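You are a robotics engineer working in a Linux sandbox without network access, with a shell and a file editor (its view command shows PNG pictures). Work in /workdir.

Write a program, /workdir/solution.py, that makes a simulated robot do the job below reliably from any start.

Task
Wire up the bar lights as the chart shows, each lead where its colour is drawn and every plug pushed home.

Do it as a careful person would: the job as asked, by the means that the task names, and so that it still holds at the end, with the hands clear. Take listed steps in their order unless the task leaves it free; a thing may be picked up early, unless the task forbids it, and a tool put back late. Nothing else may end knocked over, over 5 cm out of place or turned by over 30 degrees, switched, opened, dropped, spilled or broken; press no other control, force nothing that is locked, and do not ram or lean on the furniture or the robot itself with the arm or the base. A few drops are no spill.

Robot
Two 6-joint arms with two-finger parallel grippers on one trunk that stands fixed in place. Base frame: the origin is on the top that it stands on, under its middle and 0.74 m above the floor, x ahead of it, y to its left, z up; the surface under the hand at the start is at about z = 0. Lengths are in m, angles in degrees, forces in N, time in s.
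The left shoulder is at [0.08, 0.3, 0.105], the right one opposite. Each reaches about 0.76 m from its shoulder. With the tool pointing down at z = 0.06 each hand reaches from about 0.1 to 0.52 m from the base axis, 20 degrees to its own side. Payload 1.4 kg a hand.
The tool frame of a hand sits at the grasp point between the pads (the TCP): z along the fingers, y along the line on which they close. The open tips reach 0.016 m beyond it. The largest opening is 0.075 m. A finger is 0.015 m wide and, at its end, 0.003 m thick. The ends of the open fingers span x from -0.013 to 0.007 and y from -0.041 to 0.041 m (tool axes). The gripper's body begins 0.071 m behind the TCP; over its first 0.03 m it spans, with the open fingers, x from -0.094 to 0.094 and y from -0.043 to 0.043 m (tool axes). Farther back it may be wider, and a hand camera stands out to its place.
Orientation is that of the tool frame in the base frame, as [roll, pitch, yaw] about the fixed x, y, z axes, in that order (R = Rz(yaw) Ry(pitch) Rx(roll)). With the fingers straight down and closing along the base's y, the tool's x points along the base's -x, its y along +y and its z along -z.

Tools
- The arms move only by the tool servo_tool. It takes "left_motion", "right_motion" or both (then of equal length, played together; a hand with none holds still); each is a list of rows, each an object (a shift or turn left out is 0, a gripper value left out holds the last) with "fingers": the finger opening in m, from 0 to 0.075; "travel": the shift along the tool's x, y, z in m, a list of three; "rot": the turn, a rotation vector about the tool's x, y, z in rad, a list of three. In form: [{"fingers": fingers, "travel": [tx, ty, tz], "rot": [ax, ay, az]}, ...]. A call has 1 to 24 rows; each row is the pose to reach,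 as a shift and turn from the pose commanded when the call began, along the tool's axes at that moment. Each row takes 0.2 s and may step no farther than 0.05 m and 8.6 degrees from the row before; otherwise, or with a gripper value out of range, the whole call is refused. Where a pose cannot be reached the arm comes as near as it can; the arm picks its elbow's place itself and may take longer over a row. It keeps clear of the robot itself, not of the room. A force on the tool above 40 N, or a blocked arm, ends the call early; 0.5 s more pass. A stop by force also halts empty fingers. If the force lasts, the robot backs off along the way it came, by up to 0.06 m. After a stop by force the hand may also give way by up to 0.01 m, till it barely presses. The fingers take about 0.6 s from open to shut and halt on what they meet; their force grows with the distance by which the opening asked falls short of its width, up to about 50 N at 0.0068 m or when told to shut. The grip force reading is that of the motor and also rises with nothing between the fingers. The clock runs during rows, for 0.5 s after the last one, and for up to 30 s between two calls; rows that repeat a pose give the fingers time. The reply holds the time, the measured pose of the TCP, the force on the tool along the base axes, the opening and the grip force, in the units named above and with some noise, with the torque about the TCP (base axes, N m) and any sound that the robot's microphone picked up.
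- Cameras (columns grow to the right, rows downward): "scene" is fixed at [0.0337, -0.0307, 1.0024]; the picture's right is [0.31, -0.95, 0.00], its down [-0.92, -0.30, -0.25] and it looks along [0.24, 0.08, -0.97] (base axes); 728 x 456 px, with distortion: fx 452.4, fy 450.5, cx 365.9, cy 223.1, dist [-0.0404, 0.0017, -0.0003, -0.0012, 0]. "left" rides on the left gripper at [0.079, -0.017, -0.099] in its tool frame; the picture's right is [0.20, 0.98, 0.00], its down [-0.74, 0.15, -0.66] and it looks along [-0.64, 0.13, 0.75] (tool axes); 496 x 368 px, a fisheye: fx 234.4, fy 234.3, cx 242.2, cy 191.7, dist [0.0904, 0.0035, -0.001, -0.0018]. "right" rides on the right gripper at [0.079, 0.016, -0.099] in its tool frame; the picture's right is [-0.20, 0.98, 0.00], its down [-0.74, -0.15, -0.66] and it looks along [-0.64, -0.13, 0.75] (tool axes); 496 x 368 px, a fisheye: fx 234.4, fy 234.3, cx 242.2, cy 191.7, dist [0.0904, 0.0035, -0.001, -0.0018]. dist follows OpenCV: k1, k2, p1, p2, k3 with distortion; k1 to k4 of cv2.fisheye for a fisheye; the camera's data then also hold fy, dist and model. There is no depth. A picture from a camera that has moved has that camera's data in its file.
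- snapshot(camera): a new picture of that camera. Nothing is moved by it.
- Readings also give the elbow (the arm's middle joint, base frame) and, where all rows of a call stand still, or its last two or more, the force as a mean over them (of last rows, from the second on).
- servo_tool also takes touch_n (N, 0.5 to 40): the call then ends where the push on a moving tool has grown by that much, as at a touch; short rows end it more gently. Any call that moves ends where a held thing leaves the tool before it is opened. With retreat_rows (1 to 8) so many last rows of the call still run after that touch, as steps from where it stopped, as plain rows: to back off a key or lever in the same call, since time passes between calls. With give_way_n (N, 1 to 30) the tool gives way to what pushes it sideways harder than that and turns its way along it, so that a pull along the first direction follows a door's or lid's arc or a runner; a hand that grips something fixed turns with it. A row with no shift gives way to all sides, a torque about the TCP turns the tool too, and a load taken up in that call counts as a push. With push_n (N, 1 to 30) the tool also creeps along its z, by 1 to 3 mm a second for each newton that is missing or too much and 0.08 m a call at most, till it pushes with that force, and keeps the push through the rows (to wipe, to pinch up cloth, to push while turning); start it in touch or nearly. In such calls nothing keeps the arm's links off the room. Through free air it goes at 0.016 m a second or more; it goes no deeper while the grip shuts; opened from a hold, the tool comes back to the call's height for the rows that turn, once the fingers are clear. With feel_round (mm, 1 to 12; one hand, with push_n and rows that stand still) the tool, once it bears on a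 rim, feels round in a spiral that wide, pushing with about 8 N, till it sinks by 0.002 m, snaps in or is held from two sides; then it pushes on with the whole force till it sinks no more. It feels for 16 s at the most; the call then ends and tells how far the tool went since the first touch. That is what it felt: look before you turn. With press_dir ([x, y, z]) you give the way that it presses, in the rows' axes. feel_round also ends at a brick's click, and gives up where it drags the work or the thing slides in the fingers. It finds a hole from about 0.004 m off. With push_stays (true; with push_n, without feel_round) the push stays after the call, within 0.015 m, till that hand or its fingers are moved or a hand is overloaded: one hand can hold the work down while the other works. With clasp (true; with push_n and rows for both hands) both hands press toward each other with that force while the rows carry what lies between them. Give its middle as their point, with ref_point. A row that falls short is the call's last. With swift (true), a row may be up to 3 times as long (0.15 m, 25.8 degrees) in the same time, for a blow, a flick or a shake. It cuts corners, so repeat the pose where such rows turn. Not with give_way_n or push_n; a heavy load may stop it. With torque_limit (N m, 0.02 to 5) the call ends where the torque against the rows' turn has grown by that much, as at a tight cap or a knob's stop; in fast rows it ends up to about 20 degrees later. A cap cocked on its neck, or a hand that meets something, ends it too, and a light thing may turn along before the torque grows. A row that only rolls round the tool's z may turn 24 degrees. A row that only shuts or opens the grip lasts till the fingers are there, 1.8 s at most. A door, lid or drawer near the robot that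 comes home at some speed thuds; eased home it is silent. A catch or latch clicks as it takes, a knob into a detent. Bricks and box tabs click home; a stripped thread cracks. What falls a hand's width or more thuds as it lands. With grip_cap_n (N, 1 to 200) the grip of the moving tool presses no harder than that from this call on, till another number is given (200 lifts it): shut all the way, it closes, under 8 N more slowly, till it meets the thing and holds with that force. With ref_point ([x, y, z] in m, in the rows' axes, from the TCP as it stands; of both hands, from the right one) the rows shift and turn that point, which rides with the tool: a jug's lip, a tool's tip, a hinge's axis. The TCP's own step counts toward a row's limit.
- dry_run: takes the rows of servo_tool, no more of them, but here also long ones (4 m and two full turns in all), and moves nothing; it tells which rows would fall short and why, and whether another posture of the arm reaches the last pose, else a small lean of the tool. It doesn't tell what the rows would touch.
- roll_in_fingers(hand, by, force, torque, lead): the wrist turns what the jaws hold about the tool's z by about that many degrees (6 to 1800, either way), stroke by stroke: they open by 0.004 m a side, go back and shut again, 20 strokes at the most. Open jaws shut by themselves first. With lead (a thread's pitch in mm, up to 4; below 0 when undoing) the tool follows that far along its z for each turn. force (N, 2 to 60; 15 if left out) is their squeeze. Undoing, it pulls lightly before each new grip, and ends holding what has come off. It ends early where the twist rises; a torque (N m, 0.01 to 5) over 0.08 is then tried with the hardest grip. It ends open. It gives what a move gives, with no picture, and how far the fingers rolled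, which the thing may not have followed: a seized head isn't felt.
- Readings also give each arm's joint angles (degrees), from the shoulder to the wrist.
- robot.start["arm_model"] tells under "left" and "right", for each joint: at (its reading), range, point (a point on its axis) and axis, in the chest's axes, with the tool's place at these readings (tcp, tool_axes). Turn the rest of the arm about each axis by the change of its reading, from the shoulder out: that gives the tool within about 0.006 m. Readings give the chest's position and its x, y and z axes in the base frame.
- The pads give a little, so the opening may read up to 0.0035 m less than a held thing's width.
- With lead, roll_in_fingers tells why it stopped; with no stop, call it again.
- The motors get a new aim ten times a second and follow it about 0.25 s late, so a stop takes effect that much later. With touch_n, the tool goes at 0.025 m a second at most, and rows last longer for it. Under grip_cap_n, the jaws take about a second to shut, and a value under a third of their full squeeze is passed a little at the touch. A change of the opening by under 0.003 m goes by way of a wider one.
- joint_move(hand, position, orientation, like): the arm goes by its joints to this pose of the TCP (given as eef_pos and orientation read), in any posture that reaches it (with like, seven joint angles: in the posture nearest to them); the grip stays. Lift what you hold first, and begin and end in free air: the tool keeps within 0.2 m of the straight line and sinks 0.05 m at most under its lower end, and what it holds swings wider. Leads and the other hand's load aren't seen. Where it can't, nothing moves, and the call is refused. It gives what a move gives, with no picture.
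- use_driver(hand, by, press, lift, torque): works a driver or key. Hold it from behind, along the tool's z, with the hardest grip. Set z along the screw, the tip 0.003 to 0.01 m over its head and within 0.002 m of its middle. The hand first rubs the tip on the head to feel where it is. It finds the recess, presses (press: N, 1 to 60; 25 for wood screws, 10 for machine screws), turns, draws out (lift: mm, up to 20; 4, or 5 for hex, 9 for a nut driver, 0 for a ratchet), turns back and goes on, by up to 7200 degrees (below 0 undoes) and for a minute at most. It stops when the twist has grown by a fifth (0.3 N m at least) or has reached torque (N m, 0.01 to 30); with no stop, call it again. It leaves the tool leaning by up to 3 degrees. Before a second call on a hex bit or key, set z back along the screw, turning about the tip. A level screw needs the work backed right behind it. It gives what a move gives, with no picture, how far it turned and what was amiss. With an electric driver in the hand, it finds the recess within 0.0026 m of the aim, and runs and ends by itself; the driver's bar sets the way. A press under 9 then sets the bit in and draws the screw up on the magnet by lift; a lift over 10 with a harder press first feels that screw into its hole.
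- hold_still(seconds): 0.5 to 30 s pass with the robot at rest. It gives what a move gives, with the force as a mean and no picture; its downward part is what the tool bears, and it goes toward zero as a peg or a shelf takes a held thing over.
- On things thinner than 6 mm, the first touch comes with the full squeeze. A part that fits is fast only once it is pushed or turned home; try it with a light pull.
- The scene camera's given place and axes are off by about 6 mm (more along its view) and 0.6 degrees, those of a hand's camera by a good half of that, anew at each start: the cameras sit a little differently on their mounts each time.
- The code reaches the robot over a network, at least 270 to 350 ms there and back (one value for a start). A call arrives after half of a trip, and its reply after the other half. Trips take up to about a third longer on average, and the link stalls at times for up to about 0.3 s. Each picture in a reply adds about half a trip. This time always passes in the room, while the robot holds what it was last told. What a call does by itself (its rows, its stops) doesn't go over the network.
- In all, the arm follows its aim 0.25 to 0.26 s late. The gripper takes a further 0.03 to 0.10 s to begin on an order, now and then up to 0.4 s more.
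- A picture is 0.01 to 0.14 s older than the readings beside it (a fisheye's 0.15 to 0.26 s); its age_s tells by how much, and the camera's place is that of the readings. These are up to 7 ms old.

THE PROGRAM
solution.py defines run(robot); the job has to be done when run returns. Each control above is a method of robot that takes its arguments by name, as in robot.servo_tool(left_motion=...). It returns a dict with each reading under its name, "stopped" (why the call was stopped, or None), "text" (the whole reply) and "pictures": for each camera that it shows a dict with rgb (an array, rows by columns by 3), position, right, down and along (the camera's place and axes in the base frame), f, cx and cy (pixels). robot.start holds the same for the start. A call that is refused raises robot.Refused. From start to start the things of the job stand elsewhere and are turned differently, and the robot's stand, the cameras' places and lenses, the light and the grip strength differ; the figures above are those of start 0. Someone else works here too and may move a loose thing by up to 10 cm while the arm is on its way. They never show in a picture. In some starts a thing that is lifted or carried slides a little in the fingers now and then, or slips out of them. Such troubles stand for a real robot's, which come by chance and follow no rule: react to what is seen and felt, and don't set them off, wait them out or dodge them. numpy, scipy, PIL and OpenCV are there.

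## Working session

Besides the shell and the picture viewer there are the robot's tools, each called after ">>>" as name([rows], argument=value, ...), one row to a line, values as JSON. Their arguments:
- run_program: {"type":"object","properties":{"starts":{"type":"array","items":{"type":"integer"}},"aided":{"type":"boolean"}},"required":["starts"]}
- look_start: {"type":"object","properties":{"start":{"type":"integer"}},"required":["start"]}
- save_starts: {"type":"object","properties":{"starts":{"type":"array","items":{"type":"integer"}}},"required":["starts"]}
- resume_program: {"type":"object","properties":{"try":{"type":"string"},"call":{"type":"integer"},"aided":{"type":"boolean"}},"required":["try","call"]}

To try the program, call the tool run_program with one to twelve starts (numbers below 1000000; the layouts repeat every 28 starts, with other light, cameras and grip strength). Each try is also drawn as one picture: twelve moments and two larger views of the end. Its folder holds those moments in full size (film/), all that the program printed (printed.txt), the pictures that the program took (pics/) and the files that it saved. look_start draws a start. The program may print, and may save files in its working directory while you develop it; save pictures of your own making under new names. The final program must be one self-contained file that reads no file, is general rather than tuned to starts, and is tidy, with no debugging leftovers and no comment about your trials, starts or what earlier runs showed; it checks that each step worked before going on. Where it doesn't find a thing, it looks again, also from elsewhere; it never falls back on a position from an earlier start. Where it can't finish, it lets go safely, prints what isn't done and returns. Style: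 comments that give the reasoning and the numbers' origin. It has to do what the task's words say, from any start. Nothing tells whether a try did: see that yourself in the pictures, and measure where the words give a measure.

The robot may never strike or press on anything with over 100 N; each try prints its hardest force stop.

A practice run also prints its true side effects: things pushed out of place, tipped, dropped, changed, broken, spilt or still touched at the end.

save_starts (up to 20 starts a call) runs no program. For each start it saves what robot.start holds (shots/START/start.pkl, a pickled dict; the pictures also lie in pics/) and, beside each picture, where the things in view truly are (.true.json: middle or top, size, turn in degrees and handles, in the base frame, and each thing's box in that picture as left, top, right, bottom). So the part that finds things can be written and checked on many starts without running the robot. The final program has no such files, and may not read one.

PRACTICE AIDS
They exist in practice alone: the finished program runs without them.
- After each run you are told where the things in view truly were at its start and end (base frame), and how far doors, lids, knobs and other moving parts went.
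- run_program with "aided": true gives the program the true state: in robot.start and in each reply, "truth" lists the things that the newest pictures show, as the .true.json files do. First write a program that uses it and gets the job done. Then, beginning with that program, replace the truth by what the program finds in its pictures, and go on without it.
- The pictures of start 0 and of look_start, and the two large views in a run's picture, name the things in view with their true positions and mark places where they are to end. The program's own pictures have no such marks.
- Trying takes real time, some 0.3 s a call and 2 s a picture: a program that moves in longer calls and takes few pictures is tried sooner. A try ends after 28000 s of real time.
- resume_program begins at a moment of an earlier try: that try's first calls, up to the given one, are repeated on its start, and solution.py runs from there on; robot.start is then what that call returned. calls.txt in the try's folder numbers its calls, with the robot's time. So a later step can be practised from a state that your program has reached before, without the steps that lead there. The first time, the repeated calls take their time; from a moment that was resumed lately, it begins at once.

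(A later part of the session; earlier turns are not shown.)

```bash
cd /workdir; cat src/c_calib.py src/d_vision.py src/d2_chart.py
```

```text
# ------------------------------------------------------------------ self-calibration

def feature_tracks(views):
    """Corners of the room, the devices and the chart, each followed through three or more views."""
    sift, matcher = cv2.SIFT_create(1200, contrastThreshold=0.02), cv2.BFMatcher()
    found = []
    for view in views:
        grey = cv2.cvtColor(view.rgb, cv2.COLOR_RGB2GRAY)
        keys, words = sift.detectAndCompute(grey, view.hand.open_view(view.gap).astype(np.uint8))
        # OpenCV's SIFT reports places a quarter pixel too far right and down.
        found.append((view.bearings(np.array([k.pt for k in keys]) - 0.25), words))
    parent = {}

    def root(a):
        while parent.setdefault(a, a) != a:
            a = parent[a]
        return a

    for i, (rays_i, words_i) in enumerate(found):
        for j, (rays_j, words_j) in enumerate(found[:i]):
            pairs = np.array([(m.queryIdx, m.trainIdx)
                              for m, n in matcher.knnMatch(words_i, words_j, k=2)
                              if m.distance < 0.7 * n.distance])
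            if len(pairs) < 15:
                continue
            a, b = rays_i[pairs[:, 0]], rays_j[pairs[:, 1]]
            _, good = cv2.findEssentialMat(a[:, :2] / a[:, 2:], b[:, :2] / b[:, 2:], np.eye(3),
                                           cv2.RANSAC, 0.99, 0.005, 200)
            if good is not None and good.sum() >= 14:
                for m, n in pairs[good.ravel() > 0]:
                    parent[root((i, m))] = root((j, n))
    groups = {}
    for member in list(parent):
        groups.setdefault(root(member), []).append(member)
    return [[(i, found[i][0][k]) for i, k in group] for group in groups.values()
            if len(group) >= 3 and len({i for i, _ in group}) == len(group)]


def crossing(origins, rays):
    """The point nearest to several rays."""
    across = np.eye(3) - rays[:, :, None] * rays[:, None, :]
    return np.linalg.solve(across.sum(0) + 1e-9 * np.eye(3), np.einsum('nij,nj->i', across, origins))


def fingertip_rays(hand, views):
    """The fingertips' places on the tool, each with its bearing in the hand's camera. In the mean of
    several pictures the room blurs away and the dark fingers stay."""
    mean = np.mean([v.rgb[..., 0] for v in views if v.hand is hand], axis=0).astype(np.float32)
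    found, zoom = [], 4
    for side in (1, -1):
        # The last 3 mm of a finger are too thin and too rounded to show.
        tip = FINGERTIP - 0.003 * Z + side * (hand.gap / 2 + 0.0015) * Y
        left, top = hand.mounted_lens().pixels(tip).round().astype(int) - 26
        patch = cv2.resize(mean[top:top + 52, left:left + 52], None, fx=zoom, fy=zoom,
                           interpolation=cv2.INTER_CUBIC)
        level = (np.percentile(patch[-8 * zoom:], 10) + np.median(patch[:20 * zoom])) / 2
        parts, _ = ndimage.label(patch < level)
        rows, columns = np.nonzero(parts == np.bincount(parts[-1], parts[-1] > 0).argmax())
        # A finger is a narrow wedge that enters the patch from below and ends within it.
        if rows.min() > 0 and len(rows) < 0.3 * patch.size:
            end = np.array([columns[rows < rows.min() + 2 * zoom].mean() + 0.5, rows.min()])
            found.append((tip, hand.lens.bearings(end / zoom - 0.5 + [left, top])[0]))
    return found


def calibrate(hands, views):
    """Bundle adjustment of both arms' errors (see Hand.errors) and of the tracked points.
    Returns the share of sightings that the result explains within a pixel."""
    tracks = feature_tracks(views)
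    if len(tracks) < 60:
        return 0.0
    of_view = np.array([i for track in tracks for i, _ in track])
    of_point = np.array([k for k, track in enumerate(tracks) for _ in track])
    bearing = np.array([ray for track in tracks for _, ray in track])
    size = len(ERROR_SPREAD)
    prior = np.tile(ERROR_SPREAD, len(hands)) ** -2.0
    fingertips = [fingertip_rays(hand, views) for hand in hands]
    points = None
    for step in range(25):
        effect = np.zeros((len(views), 6, size * len(hands)))
        for i, view in enumerate(views):
            first = size * hands.index(view.hand)
            effect[i, :, first:first + size] = view.hand.place(view)
        origin = np.array([v.p for v in views])[of_view]
        ray = np.einsum('nij,nj->ni', np.array([v.R for v in views])[of_view], bearing)
        if points is None:
            points = np.empty((len(tracks), 3))
            for k in range(len(tracks)):
                o, d = origin[of_point == k], ray[of_point == k]
                points[k] = crossing(o, d)
                if ((points[k] - o) * d).sum(1).min() < 0.08 or np.linalg.norm(points[k]) > 4:
                    points[k] = o.mean(0) + 1.5 * d.mean(0)      # too little parallax: far away
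        reach = np.linalg.norm(points[of_point] - origin, axis=1)
        seen = (points[of_point] - origin) / reach[:, None]
        miss = (seen - ray) * views[0].focal[0]
        off = np.linalg.norm(miss, axis=1)
        # Outliers fade out as the tolerance shrinks from 20 px (5 degrees) to under one.
        weight = 1.0 / (1 + (off / max(0.7, 20 * 0.7**step)) ** 2)
        by_point = (np.eye(3) - seen[:, :, None] * seen[:, None, :]) / reach[:, None, None]
        by_turn = np.cross(np.eye(3), ray[:, None, :])
        A = views[0].focal[0] * np.concatenate([-by_point, by_turn], 2) @ effect[of_view]
        B = views[0].focal[0] * by_point
        At, Bt = (weight[:, None, None] * M.transpose(0, 2, 1) for M in (A, B))
        V = np.tile(2.0 * np.eye(3), (len(tracks), 1, 1))       # damps points without parallax
        W, g = np.zeros((len(tracks), A.shape[2], 3)), np.zeros((len(tracks), 3))
        np.add.at(V, of_point, Bt @ B)
        np.add.at(W, of_point, At @ B)
        np.add.at(g, of_point, np.einsum('nij,nj->ni', Bt, miss))
        V = np.linalg.inv(V)
        errors = np.concatenate([hand.errors for hand in hands])
        normal = (At @ A).sum(0) + np.diag(prior) - (W @ V @ W.transpose(0, 2, 1)).sum(0)
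        slope = (np.einsum('nij,nj->i', At, miss) + prior * errors
                 - np.einsum('nij,nj->i', W @ V, g))
        for k, hand in enumerate(hands):
            # The fingertips tie the camera to the tool, and count as much as 400 other sightings.
            lens, mount, gain = hand.mounted_lens(), slice(size * k + 6, size * k + 12), 20 * views[0].focal[0]
            for tip, tip_bearing in fingertips[k]:
                to_tip, tip_ray = unit(tip - lens.p), lens.R @ tip_bearing
                across = (np.eye(3) - np.outer(to_tip, to_tip)) / np.linalg.norm(tip - lens.p)
                J = gain * np.hstack([-across, np.cross(np.eye(3), tip_ray)])
                normal[mount, mount] += J.T @ J
                slope[mount] += J.T @ (gain * (to_tip - tip_ray))
        change = -np.linalg.solve(normal, slope)
        shift = -np.einsum('nij,nj->ni', V, g + change @ W)
        points += shift * np.minimum(1, 0.3 / (np.linalg.norm(shift, axis=1) + 1e-9))[:, None]
        for hand, part in zip(hands, np.split(errors + change, len(hands))):
            hand.errors = part
    for view in views:
        view.hand.place(view)
    return float((off < 1.0).mean())


# ------------------------------------------------------------------ seeing sockets

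def free_part(view):
    """1 where the view shows the room, 0 where it shows its own gripper."""
    if not hasattr(view, 'free'):
        view.free = view.hand.open_view(view.gap, 3).astype(np.float32)
    return view.free


def upright_grid(x, ys, zs):
    return np.stack(np.broadcast_arrays(x, ys[None, :], zs[:, None]), -1)


def ring_map(view, x, ys, zs):
    """How much each place of an upright plane looks like a socket (0 to 1): a dark hole in an even
    grey ring of 16 mm on an even face, which may be lighter or darker than the ring."""
    grid, step = upright_grid(x, ys, zs), abs(ys[1] - ys[0])
    image = np.log(view.sample(view.rgb.astype(np.float32), grid) + 25)
    half = int(0.0112 / step)
    radius = np.hypot(*np.mgrid[-half:half + 1, -half:half + 1]) * step
    means, scatter = [], 0.004                                   # the floor stands for the grain
    for inner, outer in ((-1, 0.002), (0.004, 0.007), (0.009, 0.011)):
        zone = ((radius > inner) & (radius <= outer)).astype(np.float32)
        zone /= zone.sum()
        means.append(cv2.filter2D(image, -1, zone))
        if inner > 0:
            scatter = scatter + (cv2.filter2D(image**2, -1, zone) - means[-1] ** 2).mean(-1)
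    hole, ring, face = means
    contrast = np.maximum((ring - hole).mean(-1), 0) * np.sqrt(((ring - face) ** 2).mean(-1))
    seen = cv2.erode(view.sample(free_part(view), grid), np.ones(radius.shape, np.uint8)) > 0.9
    return contrast / (contrast + scatter) * seen


def ring_ray(view, socket, reach=0.005):
    """The ray from a camera to the socket near a given place, or None where it shows none."""
    offsets = np.arange(-reach - 0.012, reach + 0.012, 0.0004)
    score = ring_map(view, socket[0], socket[1] + offsets, socket[2] + offsets)
    score *= np.hypot(offsets[None, :], offsets[:, None]) < reach
    if score.max() < 0.55:
        return None
    row, column = ndimage.center_of_mass(np.maximum(score - 0.85 * score.max(), 0))
    return unit(socket + [0, offsets[0] + 0.0004 * column, offsets[0] + 0.0004 * row] - view.p)


def faces_front(view, point):
    """Whether a view is near and square enough to a device's front to make out its socket."""
    way = point - view.p
    return np.linalg.norm(way) < 0.42 and unit(way)[0] > 0.55 and way @ view.R[:, 2] > 0


def find_sockets(views):
    """The eight sockets from left to right, or None. Every view votes along its rays for the depth
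    of the devices' fronts; the best plane's peaks are then triangulated one by one."""
    ys, zs, middle = np.arange(0.6, -0.6, -0.001), np.arange(-0.02, 0.1, 0.001), 0.46
    maps = [ring_map(v, middle, ys, zs) ** 2 for v in views]
    best = None
    for x in np.arange(0.40, 0.54, 0.002):
        votes = np.zeros((len(zs), len(ys)), np.float32)
        for view, scores in zip(views, maps):
            k = (middle - view.p[0]) / (x - view.p[0])
            shift = [(1 - k) * (ys[0] - view.p[1]) * 1000, (1 - k) * (view.p[2] - zs[0]) * 1000]
            votes += cv2.warpAffine(scores, np.c_[k * np.eye(2), shift], votes.shape[::-1],
                                    flags=cv2.INTER_LINEAR | cv2.WARP_INVERSE_MAP)
        votes = cv2.GaussianBlur(votes, (0, 0), 1.0)
        level = np.sort(votes, 1)[:, -40:].sum(1).argmax()      # the sockets are all at one height
        line = votes[max(level - 4, 0):level + 5].max(0)
        peaks = np.flatnonzero(line == ndimage.maximum_filter1d(line, 61))
        peaks = np.sort(peaks[np.argsort(-line[peaks])[:8]])
        if best is None or line[peaks].sum() > best[0]:
            best = line[peaks].sum(), [np.array([x, ys[i], zs[level]]) for i in peaks]
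    sockets = []
    for guess in best[1]:
        sights = [(v.p, ring_ray(v, guess, 0.007)) for v in views if faces_front(v, guess)]
        sights = [s for s in sights if s[1] is not None]
        if len(sights) < 2:
            return None
        # A ray square to the front, through the guess, holds the depth where the views are alike.
        origins, rays = map(np.array, zip(*sights))
        hits = origins + rays * ((guess[0] - origins[:, 0]) / rays[:, 0])[:, None]
        wide = np.linalg.norm(rays - rays.mean(0), axis=1).max() > 0.15
        sockets.append(crossing(origins, rays) if wide else hits.mean(0))
    sockets = np.array(sockets)
    dimmer = -np.diff(sockets[2:6, 1])                           # the dimmer's four are evenly spaced
    return sockets if len(sockets) == 8 and np.ptp(dimmer) < 0.004 else None


# ------------------------------------------------------------------ seeing plugs

def colour_map(view, colour):
    """How surely each pixel has a lead's colour (0 to 1), from its ratios of red and blue to green.
    The limits lie about midway between the leads and the brown table or the grey things."""
    maps = view.__dict__.setdefault('colour_maps', {})
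    if colour not in maps:
        r, g, b = np.moveaxis(np.log(view.rgb.astype(np.float32) + 12), -1, 0)
        margin = {'red': np.minimum(r - g - 0.62, r - b - 0.62),
                  'green': np.minimum(g - r - 0.16, g - b - 0.1),
                  'blue': np.minimum(b - r - 0.36, b - g - 0.18),
                  'yellow': np.minimum(g - b - 0.5, 0.5 - (r - g))}[colour]
        maps[colour] = np.clip(0.5 + margin / 0.3, 0, 1)
    return maps[colour]


def body_map(view, colour):
    """The colour map with the cuts mended that other leads' cables make where they cross in front."""
    maps = view.__dict__.setdefault('body_maps', {})
    if colour not in maps:
        own = colour_map(view, colour)
        others = np.max([colour_map(view, other) for other in COLOURS if other != colour], axis=0)
        closed = cv2.morphologyEx(own, cv2.MORPH_CLOSE, np.ones((19, 19), np.uint8))
        maps[colour] = np.maximum(own, np.minimum(closed, cv2.dilate(others, np.ones((3, 3), np.uint8))))
    return maps[colour]


class Plug:
    """A plug's body: its middle and the way its pin points."""

    def __init__(self, colour, centre, axis, score=0.0, view=None):
        self.colour, self.centre, self.axis = colour, centre, axis
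        self.score, self.view = score, view

    @property
    def heading(self):
        return heading_of(self.axis)

    @property
    def front(self):
        return self.centre + self.axis * BODY_LENGTH / 2


def outline(eye, centre, axis):
    """Points on the silhouette of a plug's body as seen from `eye`, and their outward normals.
    Takes arrays of plugs; the points run along the last axis but one."""
    sight = unit(centre - eye)
    across = unit(np.cross(axis, sight))
    onward = np.cross(sight, across)                             # the axis as it looks from the eye
    squash = np.abs((axis * sight).sum(-1, keepdims=True))       # the end faces look like ellipses
    points, normals = [], []
    for end in (1, -1):
        middle = centre + end * axis * BODY_LENGTH / 2
        rim = end * onward * squash + np.sign((axis * sight).sum(-1, keepdims=True)) * (
            -end * sight * np.sqrt(1 - squash**2))
        for angle in np.radians([-62, -42, -24, -8, 8, 24, 42, 62]):
            c, s = np.cos(angle), np.sin(angle)
            points.append(middle + BODY_RADIUS * (c * rim + s * across))
            normals.append(unit(end * c * onward + s * squash * across))
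        for k in np.linspace(-0.42, 0.42, 7):
            points.append(centre + axis * k * BODY_LENGTH + end * BODY_RADIUS * across)
            normals.append(end * across)
    return np.stack(points, -2), np.stack(normals, -2)


def plug_scores(view, colour, centre, axis):
    """How well arrays of supposed plugs fit a view (up to 1), and how much of each it shows."""
    colours, free = body_map(view, colour), free_part(view)
    points, normals = outline(view.p, centre, axis)
    inside = view.sample(colours, points - 0.0018 * normals)
    outside = view.sample(colours, points + 0.0022 * normals)
    shown = view.sample(free, points)
    # Just beyond the outline the boot has the lead's colour and the metal pin hasn't.
    beyond = np.array([0.0015, 0.003, 0.0045])[:, None]
    pin, boot = (view.sample(colours, points[:, k:k + 2].mean(1)[:, None]
                             + normals[:, k:k + 2].mean(1)[:, None] * beyond).mean(1) for k in (3, 18))
    filled = view.sample(colours, centre[:, None] + axis[:, None] * np.array([[-0.009], [0], [0.009]]))
    edge = (inside * (1 - 0.7 * outside)).mean(1)
    return 0.6 * edge + 0.2 * filled.mean(1) + 0.2 * (boot - pin), shown.mean(1)


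def fit_outline(views, colour, pose_of, spread, reach=0.003):
    """Fit the body's outline to the coloured patch in the views. `pose_of` gives the middle and axis
    for some parameters, which start at 0 and are expected within `spread`. Returns the parameters and
    the share of the visible outline that ends on an edge."""
    spread = np.asarray(spread, float)
    params, share = np.zeros(len(spread)), 0.0
    for search in (reach, reach, 0.002, 0.0015, 0.0012, 0.0012):
        rows, misses, count = [], [], 0
        for view in views:
            points, normals = outline(view.p, *pose_of(params))
            depth = np.linspace(-search - 0.001, search + 0.001, 33)
            probes = points[:, None] + normals[:, None] * depth[:, None]
            profile = view.sample(body_map(view, colour), probes)
            usable = view.sample(free_part(view), probes)[:, 12:21].min(1) > 0.5
            fall = np.maximum(profile[:, :-1] - profile[:, 1:], 0) ** 2
            edge = fall @ (depth[:-1] + depth[1:]) / 2 / (fall.sum(1) + 1e-9)
            good = usable & (profile[:, :12].max(1) - profile[:, -12:].min(1) > 0.5)
            slopes = [((outline(view.p, *pose_of(params + d))[0] - points) * normals).sum(1) / d.sum()
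                      for d in np.diag(spread * 0.01)]
            rows.append(np.array(slopes).T[good])
            misses.append(edge[good])
            count += usable.sum()
        J, miss = np.vstack(rows), np.concatenate(misses)
        weight = 1 / (0.0004**2 * (1 + (miss / (0.4 * search)) ** 2))
        params += np.linalg.solve(J.T * weight @ J + np.diag(spread**-2),
                                  J.T * weight @ miss - params * spread**-2)
        share = (np.abs(miss) < 0.0008).sum() / max(count, 8)
    return params, share


def plugs_on_table(view, colour, front_x):
    """Plugs of one colour that lie on the table in this view, best first."""
    mask = body_map(view, colour) * free_part(view) > 0.5
    thickness = ndimage.distance_transform_edt(mask)
    rows, columns = np.nonzero((thickness >= 2) & (thickness > 0.75 * ndimage.maximum_filter(thickness, 5)))
    if not len(rows):
        return []
    spots = view.on_plane(np.c_[columns, rows], 2, BODY_RADIUS)
    distance = np.linalg.norm(spots - view.p, axis=1)
    radius = thickness[rows, columns] * distance / view.focal[0]
    keep = ((spots - view.p) @ view.R[:, 2] > 0) & (distance < 0.5) & (spots[:, 0] < front_x + 0.04)
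    keep &= (radius > 0.0036) & (radius < 0.016)                 # a cable is 2 mm in radius
    cells = np.unique(np.round(spots[keep] / 0.002), axis=0) * 0.002
    if not len(cells):
        return []
    cells = cells[::len(cells) // 600 + 1]
    cells[:, 2] = BODY_RADIUS
    headings = np.arange(0, 360, 15.0)
    centre = np.repeat(cells, len(headings), 0)
    axis = np.tile([along_heading(h) for h in headings], (len(cells), 1))
    score, shown = plug_scores(view, colour, centre, axis)
    score[shown < 0.7] = 0
    plugs = []
    for _ in range(5):
        i = score.argmax()
        if score[i] < 0.5:
            break

        def pose_of(d, c=centre[i], h=heading_of(axis[i])):
            return c + [d[0], d[1], 0], along_heading(h + d[2])

        params, share = fit_outline([view], colour, pose_of, [0.005, 0.005, 15])
        c, a = pose_of(params)
        fits = plug_scores(view, colour, np.array([c, c]), np.array([a, -a]))[0]
        if share > 0.45 and fits.max() > 0.6 and all(np.linalg.norm(c - p.centre) > 0.01 for p in plugs):
            plugs.append(Plug(colour, c, a if fits[0] > fits[1] else -a, float(fits.max()), view))
        offset = centre - centre[i]
        score[(np.abs(offset @ a) < 0.02) & (np.abs(offset @ np.cross(Z, a)) < 0.008)] = 0
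    return sorted(plugs, key=lambda p: -p.score)


def measure_held(view, held):
    """The plug in the fingers as this view shows it, in tool axes, or None. The pads fix it sideways,
    but it may have slid or tipped between them. The camera sees it almost from behind: the top of
    its front rim shows between the fingers, and the lower half of its rear rim beside the cable."""
    centre, axis = view.tool_p + view.tool_R @ held.centre, view.tool_R @ held.axis
    above = np.cross(axis, view.tool_R[:, 1])
    points, normals = outline(view.p, centre, axis)
    rises = np.arange(-0.006, 0.0061, 0.0001)
    found = []
    for rim, count in ((slice(2, 6), 3), (slice(15, 23), 3)):
        def colour_at(*offsets):
            return np.mean([view.sample(colour_map(view, held.colour), points[rim] + offset * normals[rim]
                                        + rises[:, None, None] * above) for offset in offsets], axis=0)

        edges = colour_at(-0.0004, -0.001, -0.002) - colour_at(0.0004, 0.001, 0.002)
        # The cable hides part of the rim, so the clearest points count most.
        strength = 0.7 * np.sort(edges)[:, -count:].mean(1) + 0.3 * edges.mean(1)
        note('   rim', rises[strength.argmax()] * 1000, strength.max()) #DEV
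        if strength.max() < 0.5:
            return None
        weight = np.maximum(strength - 0.9 * strength.max(), 0)
        found.append(rises @ weight / weight.sum())
    # A plug that is farther forward looks higher. One end lay on the table when it was gripped, so
    # the first 2 mm of such a shift are more likely than a rise of both ends.
    sight = unit(centre - view.p)
    slope = -(sight @ above) / (sight @ axis)
    forward = np.clip(0.6 * min(found) / slope, -0.002, 0.002)
    front, rear = np.array(found) - slope * forward
    return Plug(held.colour, held.centre + view.tool_R.T @ (forward * axis + (front + rear) / 2 * above),
                view.tool_R.T @ unit(BODY_LENGTH * axis + (front - rear) * above))


def standing_out(view, colour, place):
    """How far the plug in a socket is short of home, or None where the view shows no plug there."""
    shorts = np.arange(-0.003, 0.017, 0.001)
    centres = place - np.outer(shorts + BODY_LENGTH / 2, X)
    scores = plug_scores(view, colour, centres, np.tile(X, (len(shorts), 1)))[0]
    best = scores.argmax()
    params, share = fit_outline([view], colour, lambda d: (centres[best] + d, X), [0.004, 0.002, 0.0005])
    note('   standing out', colour, round(scores[best], 2), (shorts[best] - params[0]) * 1000, params * 1000, share) #DEV
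    return shorts[best] - params[0] if scores[best] > 0.45 and share > 0.25 else None


# ------------------------------------------------------------------ reading the chart

def read_chart(views, front_x):
    """The colours of the eight lead ends on the chart from left to right, or None. The chart draws
    the devices in the order in which they stand, with the leads hanging from them; so a level line
    just below the devices crosses all eight ends, with bare paper between them."""
    ys, zs = np.arange(0.45, -0.45, -0.001), np.arange(0.06, 0.28, 0.002)
    eight_ends = re.compile(r'p{6}' + 8 * r'\.{0,5}([0-3]{2,16})\.{0,5}p{3,}')
    votes = collections.Counter()
    for view, slant in itertools.product(views, np.arange(-0.12, 0.121, 0.02)):
        # The chart stands about 0.23 m behind the sockets; one that is turned looks slanted.
        grid = upright_grid(front_x + 0.23, ys, zs) + slant * ys[:, None] * Z
        image = np.log(view.sample(view.rgb, grid) + 12.0)
        middle = image[:, 250:-250].reshape(-1, 3)
        image -= np.median(middle[middle.min(1) >= np.percentile(middle.min(1), 75)], axis=0)
        r, g, b = np.moveaxis(image, -1, 0)                      # now relative to the paper's colour
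        inks = np.array([r - np.maximum(g, b) - 0.22, g - np.maximum(r, b) - 0.1,
                         b - np.maximum(r, g) - 0.12, np.minimum(r, g) - b - 0.22])
        marks = np.where(image.min(-1) > -0.35, 'p', '.')
        marks[inks.max(0) > 0] = inks.argmax(0).astype(str)[inks.max(0) > 0]
        for found in filter(None, (eight_ends.search(''.join(line)) for line in marks)):
            ends = tuple(COLOURS[int(max(run, key=run.count))] for run in found.groups())
            votes[ends] += all(ends.count(colour) == 2 for colour in COLOURS)
    note('chart', votes) #DEV
    ends, count = max(votes.items(), key=lambda vote: vote[1], default=(None, 0))
    return ends if count >= max(5, 0.8 * votes.total()) else None
```

```bash
cd /workdir; sed -n 1,320p src/e_job.py
```

```text
# ------------------------------------------------------------------ the job

# Where each hand looks from, as (x, y, z, heading, lean, roll) for the left one; the right one
# mirrors it. They span the arm's working postures, so that every joint's offset shows.
SURVEY = ((0.36, 0.30, 0.16, 0, 30, 0), (0.42, 0.08, 0.20, -10, 75, 0), (0.33, 0.05, 0.16, 0, 35, 0),
          (0.40, 0.00, 0.13, 0, 30, -15), (0.38, -0.07, 0.10, 0, 30, -20), (0.30, 0.05, 0.14, -60, 15, 0),
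          (0.22, 0.08, 0.13, 0, 0, 0), (0.33, 0.17, 0.13, 0, 0, 0), (0.38, 0.30, 0.10, 0, 30, 0))
# These look down on all of the table that the arm reaches, along and across.
SEARCH = ((0.39, 0.05, 0.12, 0, 12, -10), (0.26, 0.05, 0.13, 0, 0, 0), (0.24, 0.25, 0.13, 0, 0, 0),
          (0.40, 0.27, 0.12, 0, 5, 0), (0.33, 0.42, 0.13, 20, 5, 0), (0.34, 0.16, 0.12, -90, 10, 0),
          (0.20, 0.08, 0.12, -100, 5, 0), (0.37, 0.00, 0.12, -80, 15, 0))
PARKED = (0.26, 0.40, 0.14, 20, 10, 0)
HOVER = 0.06                             # lifts a carried plug over those that are in their sockets
WIDE = 0.075
TRIES = 6                                # for each socket


class Setback(Exception):
    """A step didn't work out; its plug is then looked for and tried again."""


class Socket:
    def __init__(self, number, place, colour):
        self.number, self.place, self.colour = number, place, colour
        self.filled, self.tries = False, 0

    def __str__(self):
        return f'socket {self.number + 1} from the left ({self.colour})'


class Grip:
    """One way to take a plug from the table. `at` is the place of the fingertips' corner from the
    body's middle, and `skew` how far the hand's heading is off the plug's (180: back to front)."""

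    def __init__(self, plug, at, lean, roll, skew, gap):
        self.style = at, lean, roll, skew, gap
        self.gap = gap
        self.R = attitude(plug.heading + skew, lean, roll)
        self.ahead = along_heading(plug.heading + skew)
        self.up = np.cross(self.ahead, self.R[:, 1])
        # The pads' middle is 5 mm ahead of their corner, and has to lie on the plug's axis.
        self.corner = (plug.centre + (at + 0.005) * plug.axis * np.sign(plug.axis @ self.ahead)
                       - 0.005 * self.ahead)

    def pose(self, height, gap=None):
        """The tool's pose with the lower fingertip at `height` over the table."""
        spread = (self.gap if gap is None else gap) / 2 + 0.003
        lowest = BODY_RADIUS - spread * abs(self.R[2, 1])
        return self.corner + self.up * (height - lowest) / self.up[2] - self.R @ FINGERTIP, self.R

    def swept(self):
        """Points where a cable would get under the fingers or between them and the plug."""
        along, across, height = np.meshgrid(np.linspace(-0.004, 0.013, 6),
                                            np.linspace(0.0095, self.gap / 2 + 0.005, 4), [-0.004, 0.003])
        points = self.corner + along[..., None] * self.ahead + height[..., None] * Z
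        return np.stack([points + side * across[..., None] * np.cross(Z, self.ahead) for side in (1, -1)])


def grip_styles():
    """All ways to grip, the best first, with their costs. Only the plain ones, which cost under 1,
    leave the plug so that it can go straight into a socket; the others call for laying it down again."""
    styles = []
    for at, lean, roll, skew, gap in itertools.product(
            (GRIP_AT, GRIP_AT - 0.003, -0.003, 0.004), (LEAN, 20, 6), (0, 12, -12, 24, -24, 36, -36),
            (0, 18, -18, 180, 162, 198), (0.03, 0.021)):
        plain = at <= GRIP_AT and lean == LEAN and abs(roll) <= 12 and abs(skew) < 90
        cost = ((not plain) + (roll / 40) ** 2 + 0.4 * (skew % 180 != 0) + 0.4 * (skew > 90)
                + 0.15 * (gap < 0.03) + 0.15 * (at != GRIP_AT) + 0.002 * abs(lean - 20) * (not plain))
        styles.append((cost, plain, (at, lean, roll, skew, gap)))
    return sorted(styles, key=lambda style: style[0])


def plain_hold(colour):
    """A plug in tool axes as the plain grip leaves it."""
    R = attitude(0, LEAN)
    return Plug(colour, FINGERTIP + R.T @ [-GRIP_AT, 0, BODY_RADIUS], R.T @ X)


def levelled(held, heading, roll=0.0):
    """Tool axes in which the held plug lies level and points along `heading`."""
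    axis = held.axis
    if axis[0] > 0:                                              # gripped back to front
        axis, heading = -axis, heading + 180
    lean = np.degrees(np.arctan2(axis[2], -axis[0]))
    R = attitude(heading, lean, roll)
    return turn(np.cross(R @ axis, along_heading(heading))) @ R


class Job:
    def __init__(self, robot):
        self.robot = robot
        self.hands = [Hand(robot, 'left'), Hand(robot, 'right')]
        self.sockets, self.devices = [], []
        self.loose = []                  # plugs believed to lie on the table
        self.views = []                  # the latest pictures, the newest first
        self.failed = []                 # grips that didn't work, as (where, style)
        self.styles = grip_styles()
        self.working = None              # the hand that isn't parked

    # ---------------------------------------------------------- getting about

    def solids(self):
        """The devices, the chart behind them, and the plugs in place with the start of their cables."""
        return self.devices + [(s.place - [0.06, 0.007, 0.012], s.place + [0, 0.007, 0.007])
                               for s in self.sockets if s.filled]

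    def travel(self, hand, p, R, gap=None):
        """Take a hand somewhere, well above whatever lies on the table, with the other one parked."""
        if self.working not in (None, hand):
            self.park(self.working)
        self.working = hand
        layer = (np.array([-2, -2, -1.0]), np.array([2, 2, 0.04]))
        for _ in range(2):
            arrived = hand.travel(p, R, self.solids() + [layer], gap)
            self.check_hold(hand)
            if arrived:
                return
        raise Setback('the arm was stopped on its way')

    def go_to(self, hand, x, y, z, heading, lean, roll):
        self.travel(hand, np.array([x, y * hand.side, z]),
                    attitude(heading * hand.side, lean, roll * hand.side), WIDE)

    def park(self, hand):
        self.go_to(hand, *PARKED)
        self.working = None

    @staticmethod
    def check_hold(hand):
        if hand.held and hand.gap < 0.007:
            raise Setback('the plug slipped out of the fingers')

    def let_go(self, hand):
        """Open the fingers and rise, having first lowered anything that they hold onto the table."""
        p, R = hand.pose
        if hand.held and hand.gap > 0.007:
            if self.sockets and p[0] > self.front_x - 0.06:
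                p = p - 0.035 * X
                hand.move((p, R))
            lowest = (p + hand.points(hand.gap) @ R.T)[:, 2].min()
            hand.move((p - max(lowest - 0.002, 0) * Z, R), step=0.01)
        hand.held = None
        hand.fingers(max(hand.gap, 0.024))
        p, R = hand.pose
        rise = 0.07 - (p + R @ FINGERTIP)[2]
        if rise > 0.005:
            hand.move((p + rise * unit(Z - R[:, 1] * R[2, 1]), R))

    # ---------------------------------------------------------- looking

    def survey(self):
        """Calibrate both arms, and find the sockets, their colours on the chart, and the plugs."""
        views = [hand.adopt(View(self.robot.start['pictures'][hand.name])) for hand in self.hands]
        for shift in ([0, 0, 0], [-0.03, 0.04, 0.01], [0.01, 0.08, 0.02]):
            for hand in self.hands:
                for pose in SURVEY:
                    self.go_to(hand, *np.add(pose[:3], shift), *pose[3:])
                    views.append(hand.look())
                    keep(views[-1], 'survey') #DEV
            explained = calibrate(self.hands, views)
            places = find_sockets(views) if explained > 0.6 else None
            ahead = [view for view in views if view.tool_R[0, 2] > 0.85]
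            colours = read_chart(ahead, places[:, 0].mean()) if places is not None else None
            note('survey', explained, places, colours, [h.errors for h in self.hands]) #DEV
            if colours:
                break
            views = views[-2 * len(SURVEY):]
        else:
            raise Setback("the sockets and the chart couldn't be made out")
        self.sockets = [Socket(*each) for each in zip(range(8), places, colours)]
        self.front_x = np.median(places[:, 0])
        for first, last, left, right, crown in DEVICES:
            x, _, z = places[first:last + 1].mean(0)
            low = np.array([x, places[last, 1] - right, -0.1])
            high = np.array([x + 0.12, places[first, 1] + left, z + ABOVE_SOCKET])
            self.devices += [(low, high)] + [(low + 0.012 * X, high + crown * Z)] * (crown > 0)
        self.devices.append((np.array([self.front_x + 0.11, -1, -0.1]), np.array([2, 1, 0.3])))
        for view in views:
            if view.tool_R[2, 2] < -0.8:
                self.notice(view)

    def look(self, hand):
        view = hand.look()
        keep(view, 'look') #DEV
        self.notice(view)
        return view

    def notice(self, view):
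        """Bring what is known of the loose plugs up to date with a view."""
        self.views = [view] + self.views[:15]
        for colour in {s.colour for s in self.sockets if not s.filled}:
            decoys = [s.place - 0.014 * X for s in self.sockets if s.filled and s.colour == colour]
            if view.held and view.held.colour == colour:
                decoys.append(view.tool_p + view.tool_R @ view.held.centre)
            seen = [plug for plug in plugs_on_table(view, colour, self.front_x)
                    if clearance(plug.centre, self.devices) > 0.0045
                    and all(np.linalg.norm(np.cross(unit(plug.centre - view.p), decoy - view.p)) > 0.016
                            for decoy in decoys)]
            for old in [plug for plug in self.loose if plug.colour == colour]:
                again = [plug for plug in seen if np.linalg.norm(plug.centre - old.centre) < 0.012]
                distance = np.linalg.norm(old.centre - view.p)
                if again and distance > max(0.2, np.linalg.norm(old.centre - old.view.p)):
                    seen.remove(again[0])                        # it was seen from nearer before
                    continue
                score, shown = plug_scores(view, colour, old.centre[None], old.axis[None])
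                if again or (distance < 0.3 and shown[0] > 0.95 and score[0] < 0.2):
                    self.loose.remove(old)
            self.loose += seen
        note('   loose', *[f'{p.colour[0]}({p.centre[0]*1000:.0f},{p.centre[1]*1000:.0f},{p.heading:.0f}|{p.score:.2f})' for p in self.loose]) #DEV

    def loose_plugs(self, colour):
        """The likeliest plugs of a colour, no more than it has empty sockets."""
        wanted = sum(s.colour == colour and not s.filled for s in self.sockets)
        return sorted((p for p in self.loose if p.colour == colour), key=lambda p: -p.score)[:wanted]

    def search(self, colour, count=1):
        """Look over the table until so many plugs of a colour are known."""
        for hand in sorted(self.hands, key=lambda hand: hand is not self.working):
            for pose in SEARCH:
                if len(self.loose_plugs(colour)) >= count:
                    return
                self.go_to(hand, *pose)
                self.look(hand)

    def clutter(self, points, plug=None):
        """For each point on the table, how surely a lead other than this plug's body is there, by the
        newest picture that shows it. 0.05 stands for a place that no picture shows."""
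        flat = points.reshape(-1, 3)
        flat = np.vstack([flat, np.zeros((-len(flat) % 100, 3))]).reshape(-1, 100, 3)
        known = np.full((len(COLOURS),) + flat.shape[:2], np.nan)
        for view in self.views:
            way = flat - view.p
            shown = (view.sample(free_part(view), flat) > 0.9) & (np.linalg.norm(way, axis=-1) < 0.33)
            shown &= unit(way)[..., 2] < -0.45
            behind = np.zeros(shown.shape, bool)
            if plug:
                for k in np.linspace(-0.012, 0.012, 7):
                    behind |= np.linalg.norm(np.cross(unit(way), plug.centre + k * plug.axis - view.p),
                                             axis=-1) < BODY_RADIUS + 0.0025
            for values, colour in zip(known, COLOURS):
                fresh = shown & np.isnan(values)
                if fresh.any() and not (view.held and view.held.colour == colour):
                    values[fresh] = ((view.sample(colour_map(view, colour), flat) > 0.5) & ~behind)[fresh]
            if not np.isnan(known[:, flat.any(-1)]).any():
                break
        return np.nan_to_num(known, nan=0.05).max(0).ravel()[:points.size // 3].reshape(points.shape[:-1])

    # ---------------------------------------------------------- picking up and laying down

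    def way_in(self, hand, socket, held):
        """The tool's axes in which this hand can push that plug into a socket, or None. Rolling the
        hand about the plug brings sockets on the far side within reach."""
        for roll in (0, 10, 20, 30):
            R = levelled(held, 0, -roll * hand.side)
            p = socket.place - R @ held.front
            if (held.axis[0] < 0 and hand.reach(p, R, 5.0, 52.0) is not None
                    and clearance(p + hand.points(0.014, False) @ R.T, self.devices) > 0.001):
                return R
        return None

    def choose_grip(self, plug, socket):
        """The hand and grip that take a plug most safely, if possible so as to serve its socket."""
        serves = {hand: socket is not None and self.way_in(hand, socket, plain_hold(plug.colour)) is not None
                  for hand in self.hands}
        best, solids = (np.inf, None, None), self.solids()
        for cost, plain, style in self.styles:
            if cost >= best[0]:
                break
            grip = Grip(plug, *style)
            cost += sum(0.4 + 0.6 * (style == tried) for where, tried in self.failed
                        if np.linalg.norm(where - plug.centre) < 0.015 and tried[0] == style[0])
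            stages = [(grip.pose(height), gap) for height, gap in
                      ((0, grip.gap), (0.02, grip.gap), (0.04, grip.gap), (HOVER, grip.gap + 0.016))]
            rooms = {hand: min(clearance(p + hand.points(gap) @ R.T, solids) for (p, R), gap in stages)
                     for hand in self.hands}
            if max(rooms.values()) < 0.001:
                continue
            cost += 3 * min(1.0, 6 * self.clutter(grip.swept(), plug).mean())
            for hand, room in rooms.items():
                total = (cost + (plain and not serves[hand]) + 150 * max(0.007 - room, 0)
                         + 0.1 * (hand is not self.working) + 0.5 * max(-plug.centre[1] * hand.side, 0))
                if room > 0.001 and total < best[0] and all(
                        hand.reach(*stages[k][0]) is not None for k in (0, -1)):
                    best = total, hand, grip
        if best[1] is None:
            raise Setback('no hand can get at the plug')
        note('  grip', best[1].name, best[2].style, round(best[0], 2)) #DEV
        return best[1:]

    def pick_up(self, plug, socket):
        """Take a loose plug, judged afresh from right above it. Returns the hand that holds it."""
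        for look in range(4):
            hand, grip = self.choose_grip(plug, socket)
            (p, R), (now_p, now_R) = grip.pose(HOVER), hand.pose
            if look and np.linalg.norm(p - now_p) < 0.02 and np.linalg.norm(turn_of(R @ now_R.T)) < 0.25:
                break
            self.travel(hand, p, R, grip.gap + 0.016)
            view = self.look(hand)
            seen = [p for p in self.loose if p.view is view and p.colour == plug.colour]
            if plug in self.loose:
                self.loose.remove(plug)
            if not seen or min(np.linalg.norm(p.centre - plug.centre) for p in seen) > 0.04:
                raise Setback("the plug isn't where it was")
            plug = min(seen, key=lambda p: np.linalg.norm(p.centre - plug.centre))
        else:
            raise Setback('no steady view of the plug')
        self.failed.append((plug.centre, grip.style))            # struck out again below
        hand.move(grip.pose(0.045), grip.pose(0.016), gap=grip.gap)
        show(hand, 'low') #DEV
        lag = grip.pose(0.016)[0] - hand.pose[0]

        # A second view from lower down gives the plug's height, and so the table's, as this arm has it.
        def pose_of(d):
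            return plug.centre + d[:3], unit(along_heading(plug.heading + d[3]) + d[4] * Z)

        low = hand.look()
        keep(low, 'low') #DEV
        params, share = fit_outline([plug.view, low], plug.colour, pose_of, [0.004, 0.004, 0.003, 5, 0.02])
```

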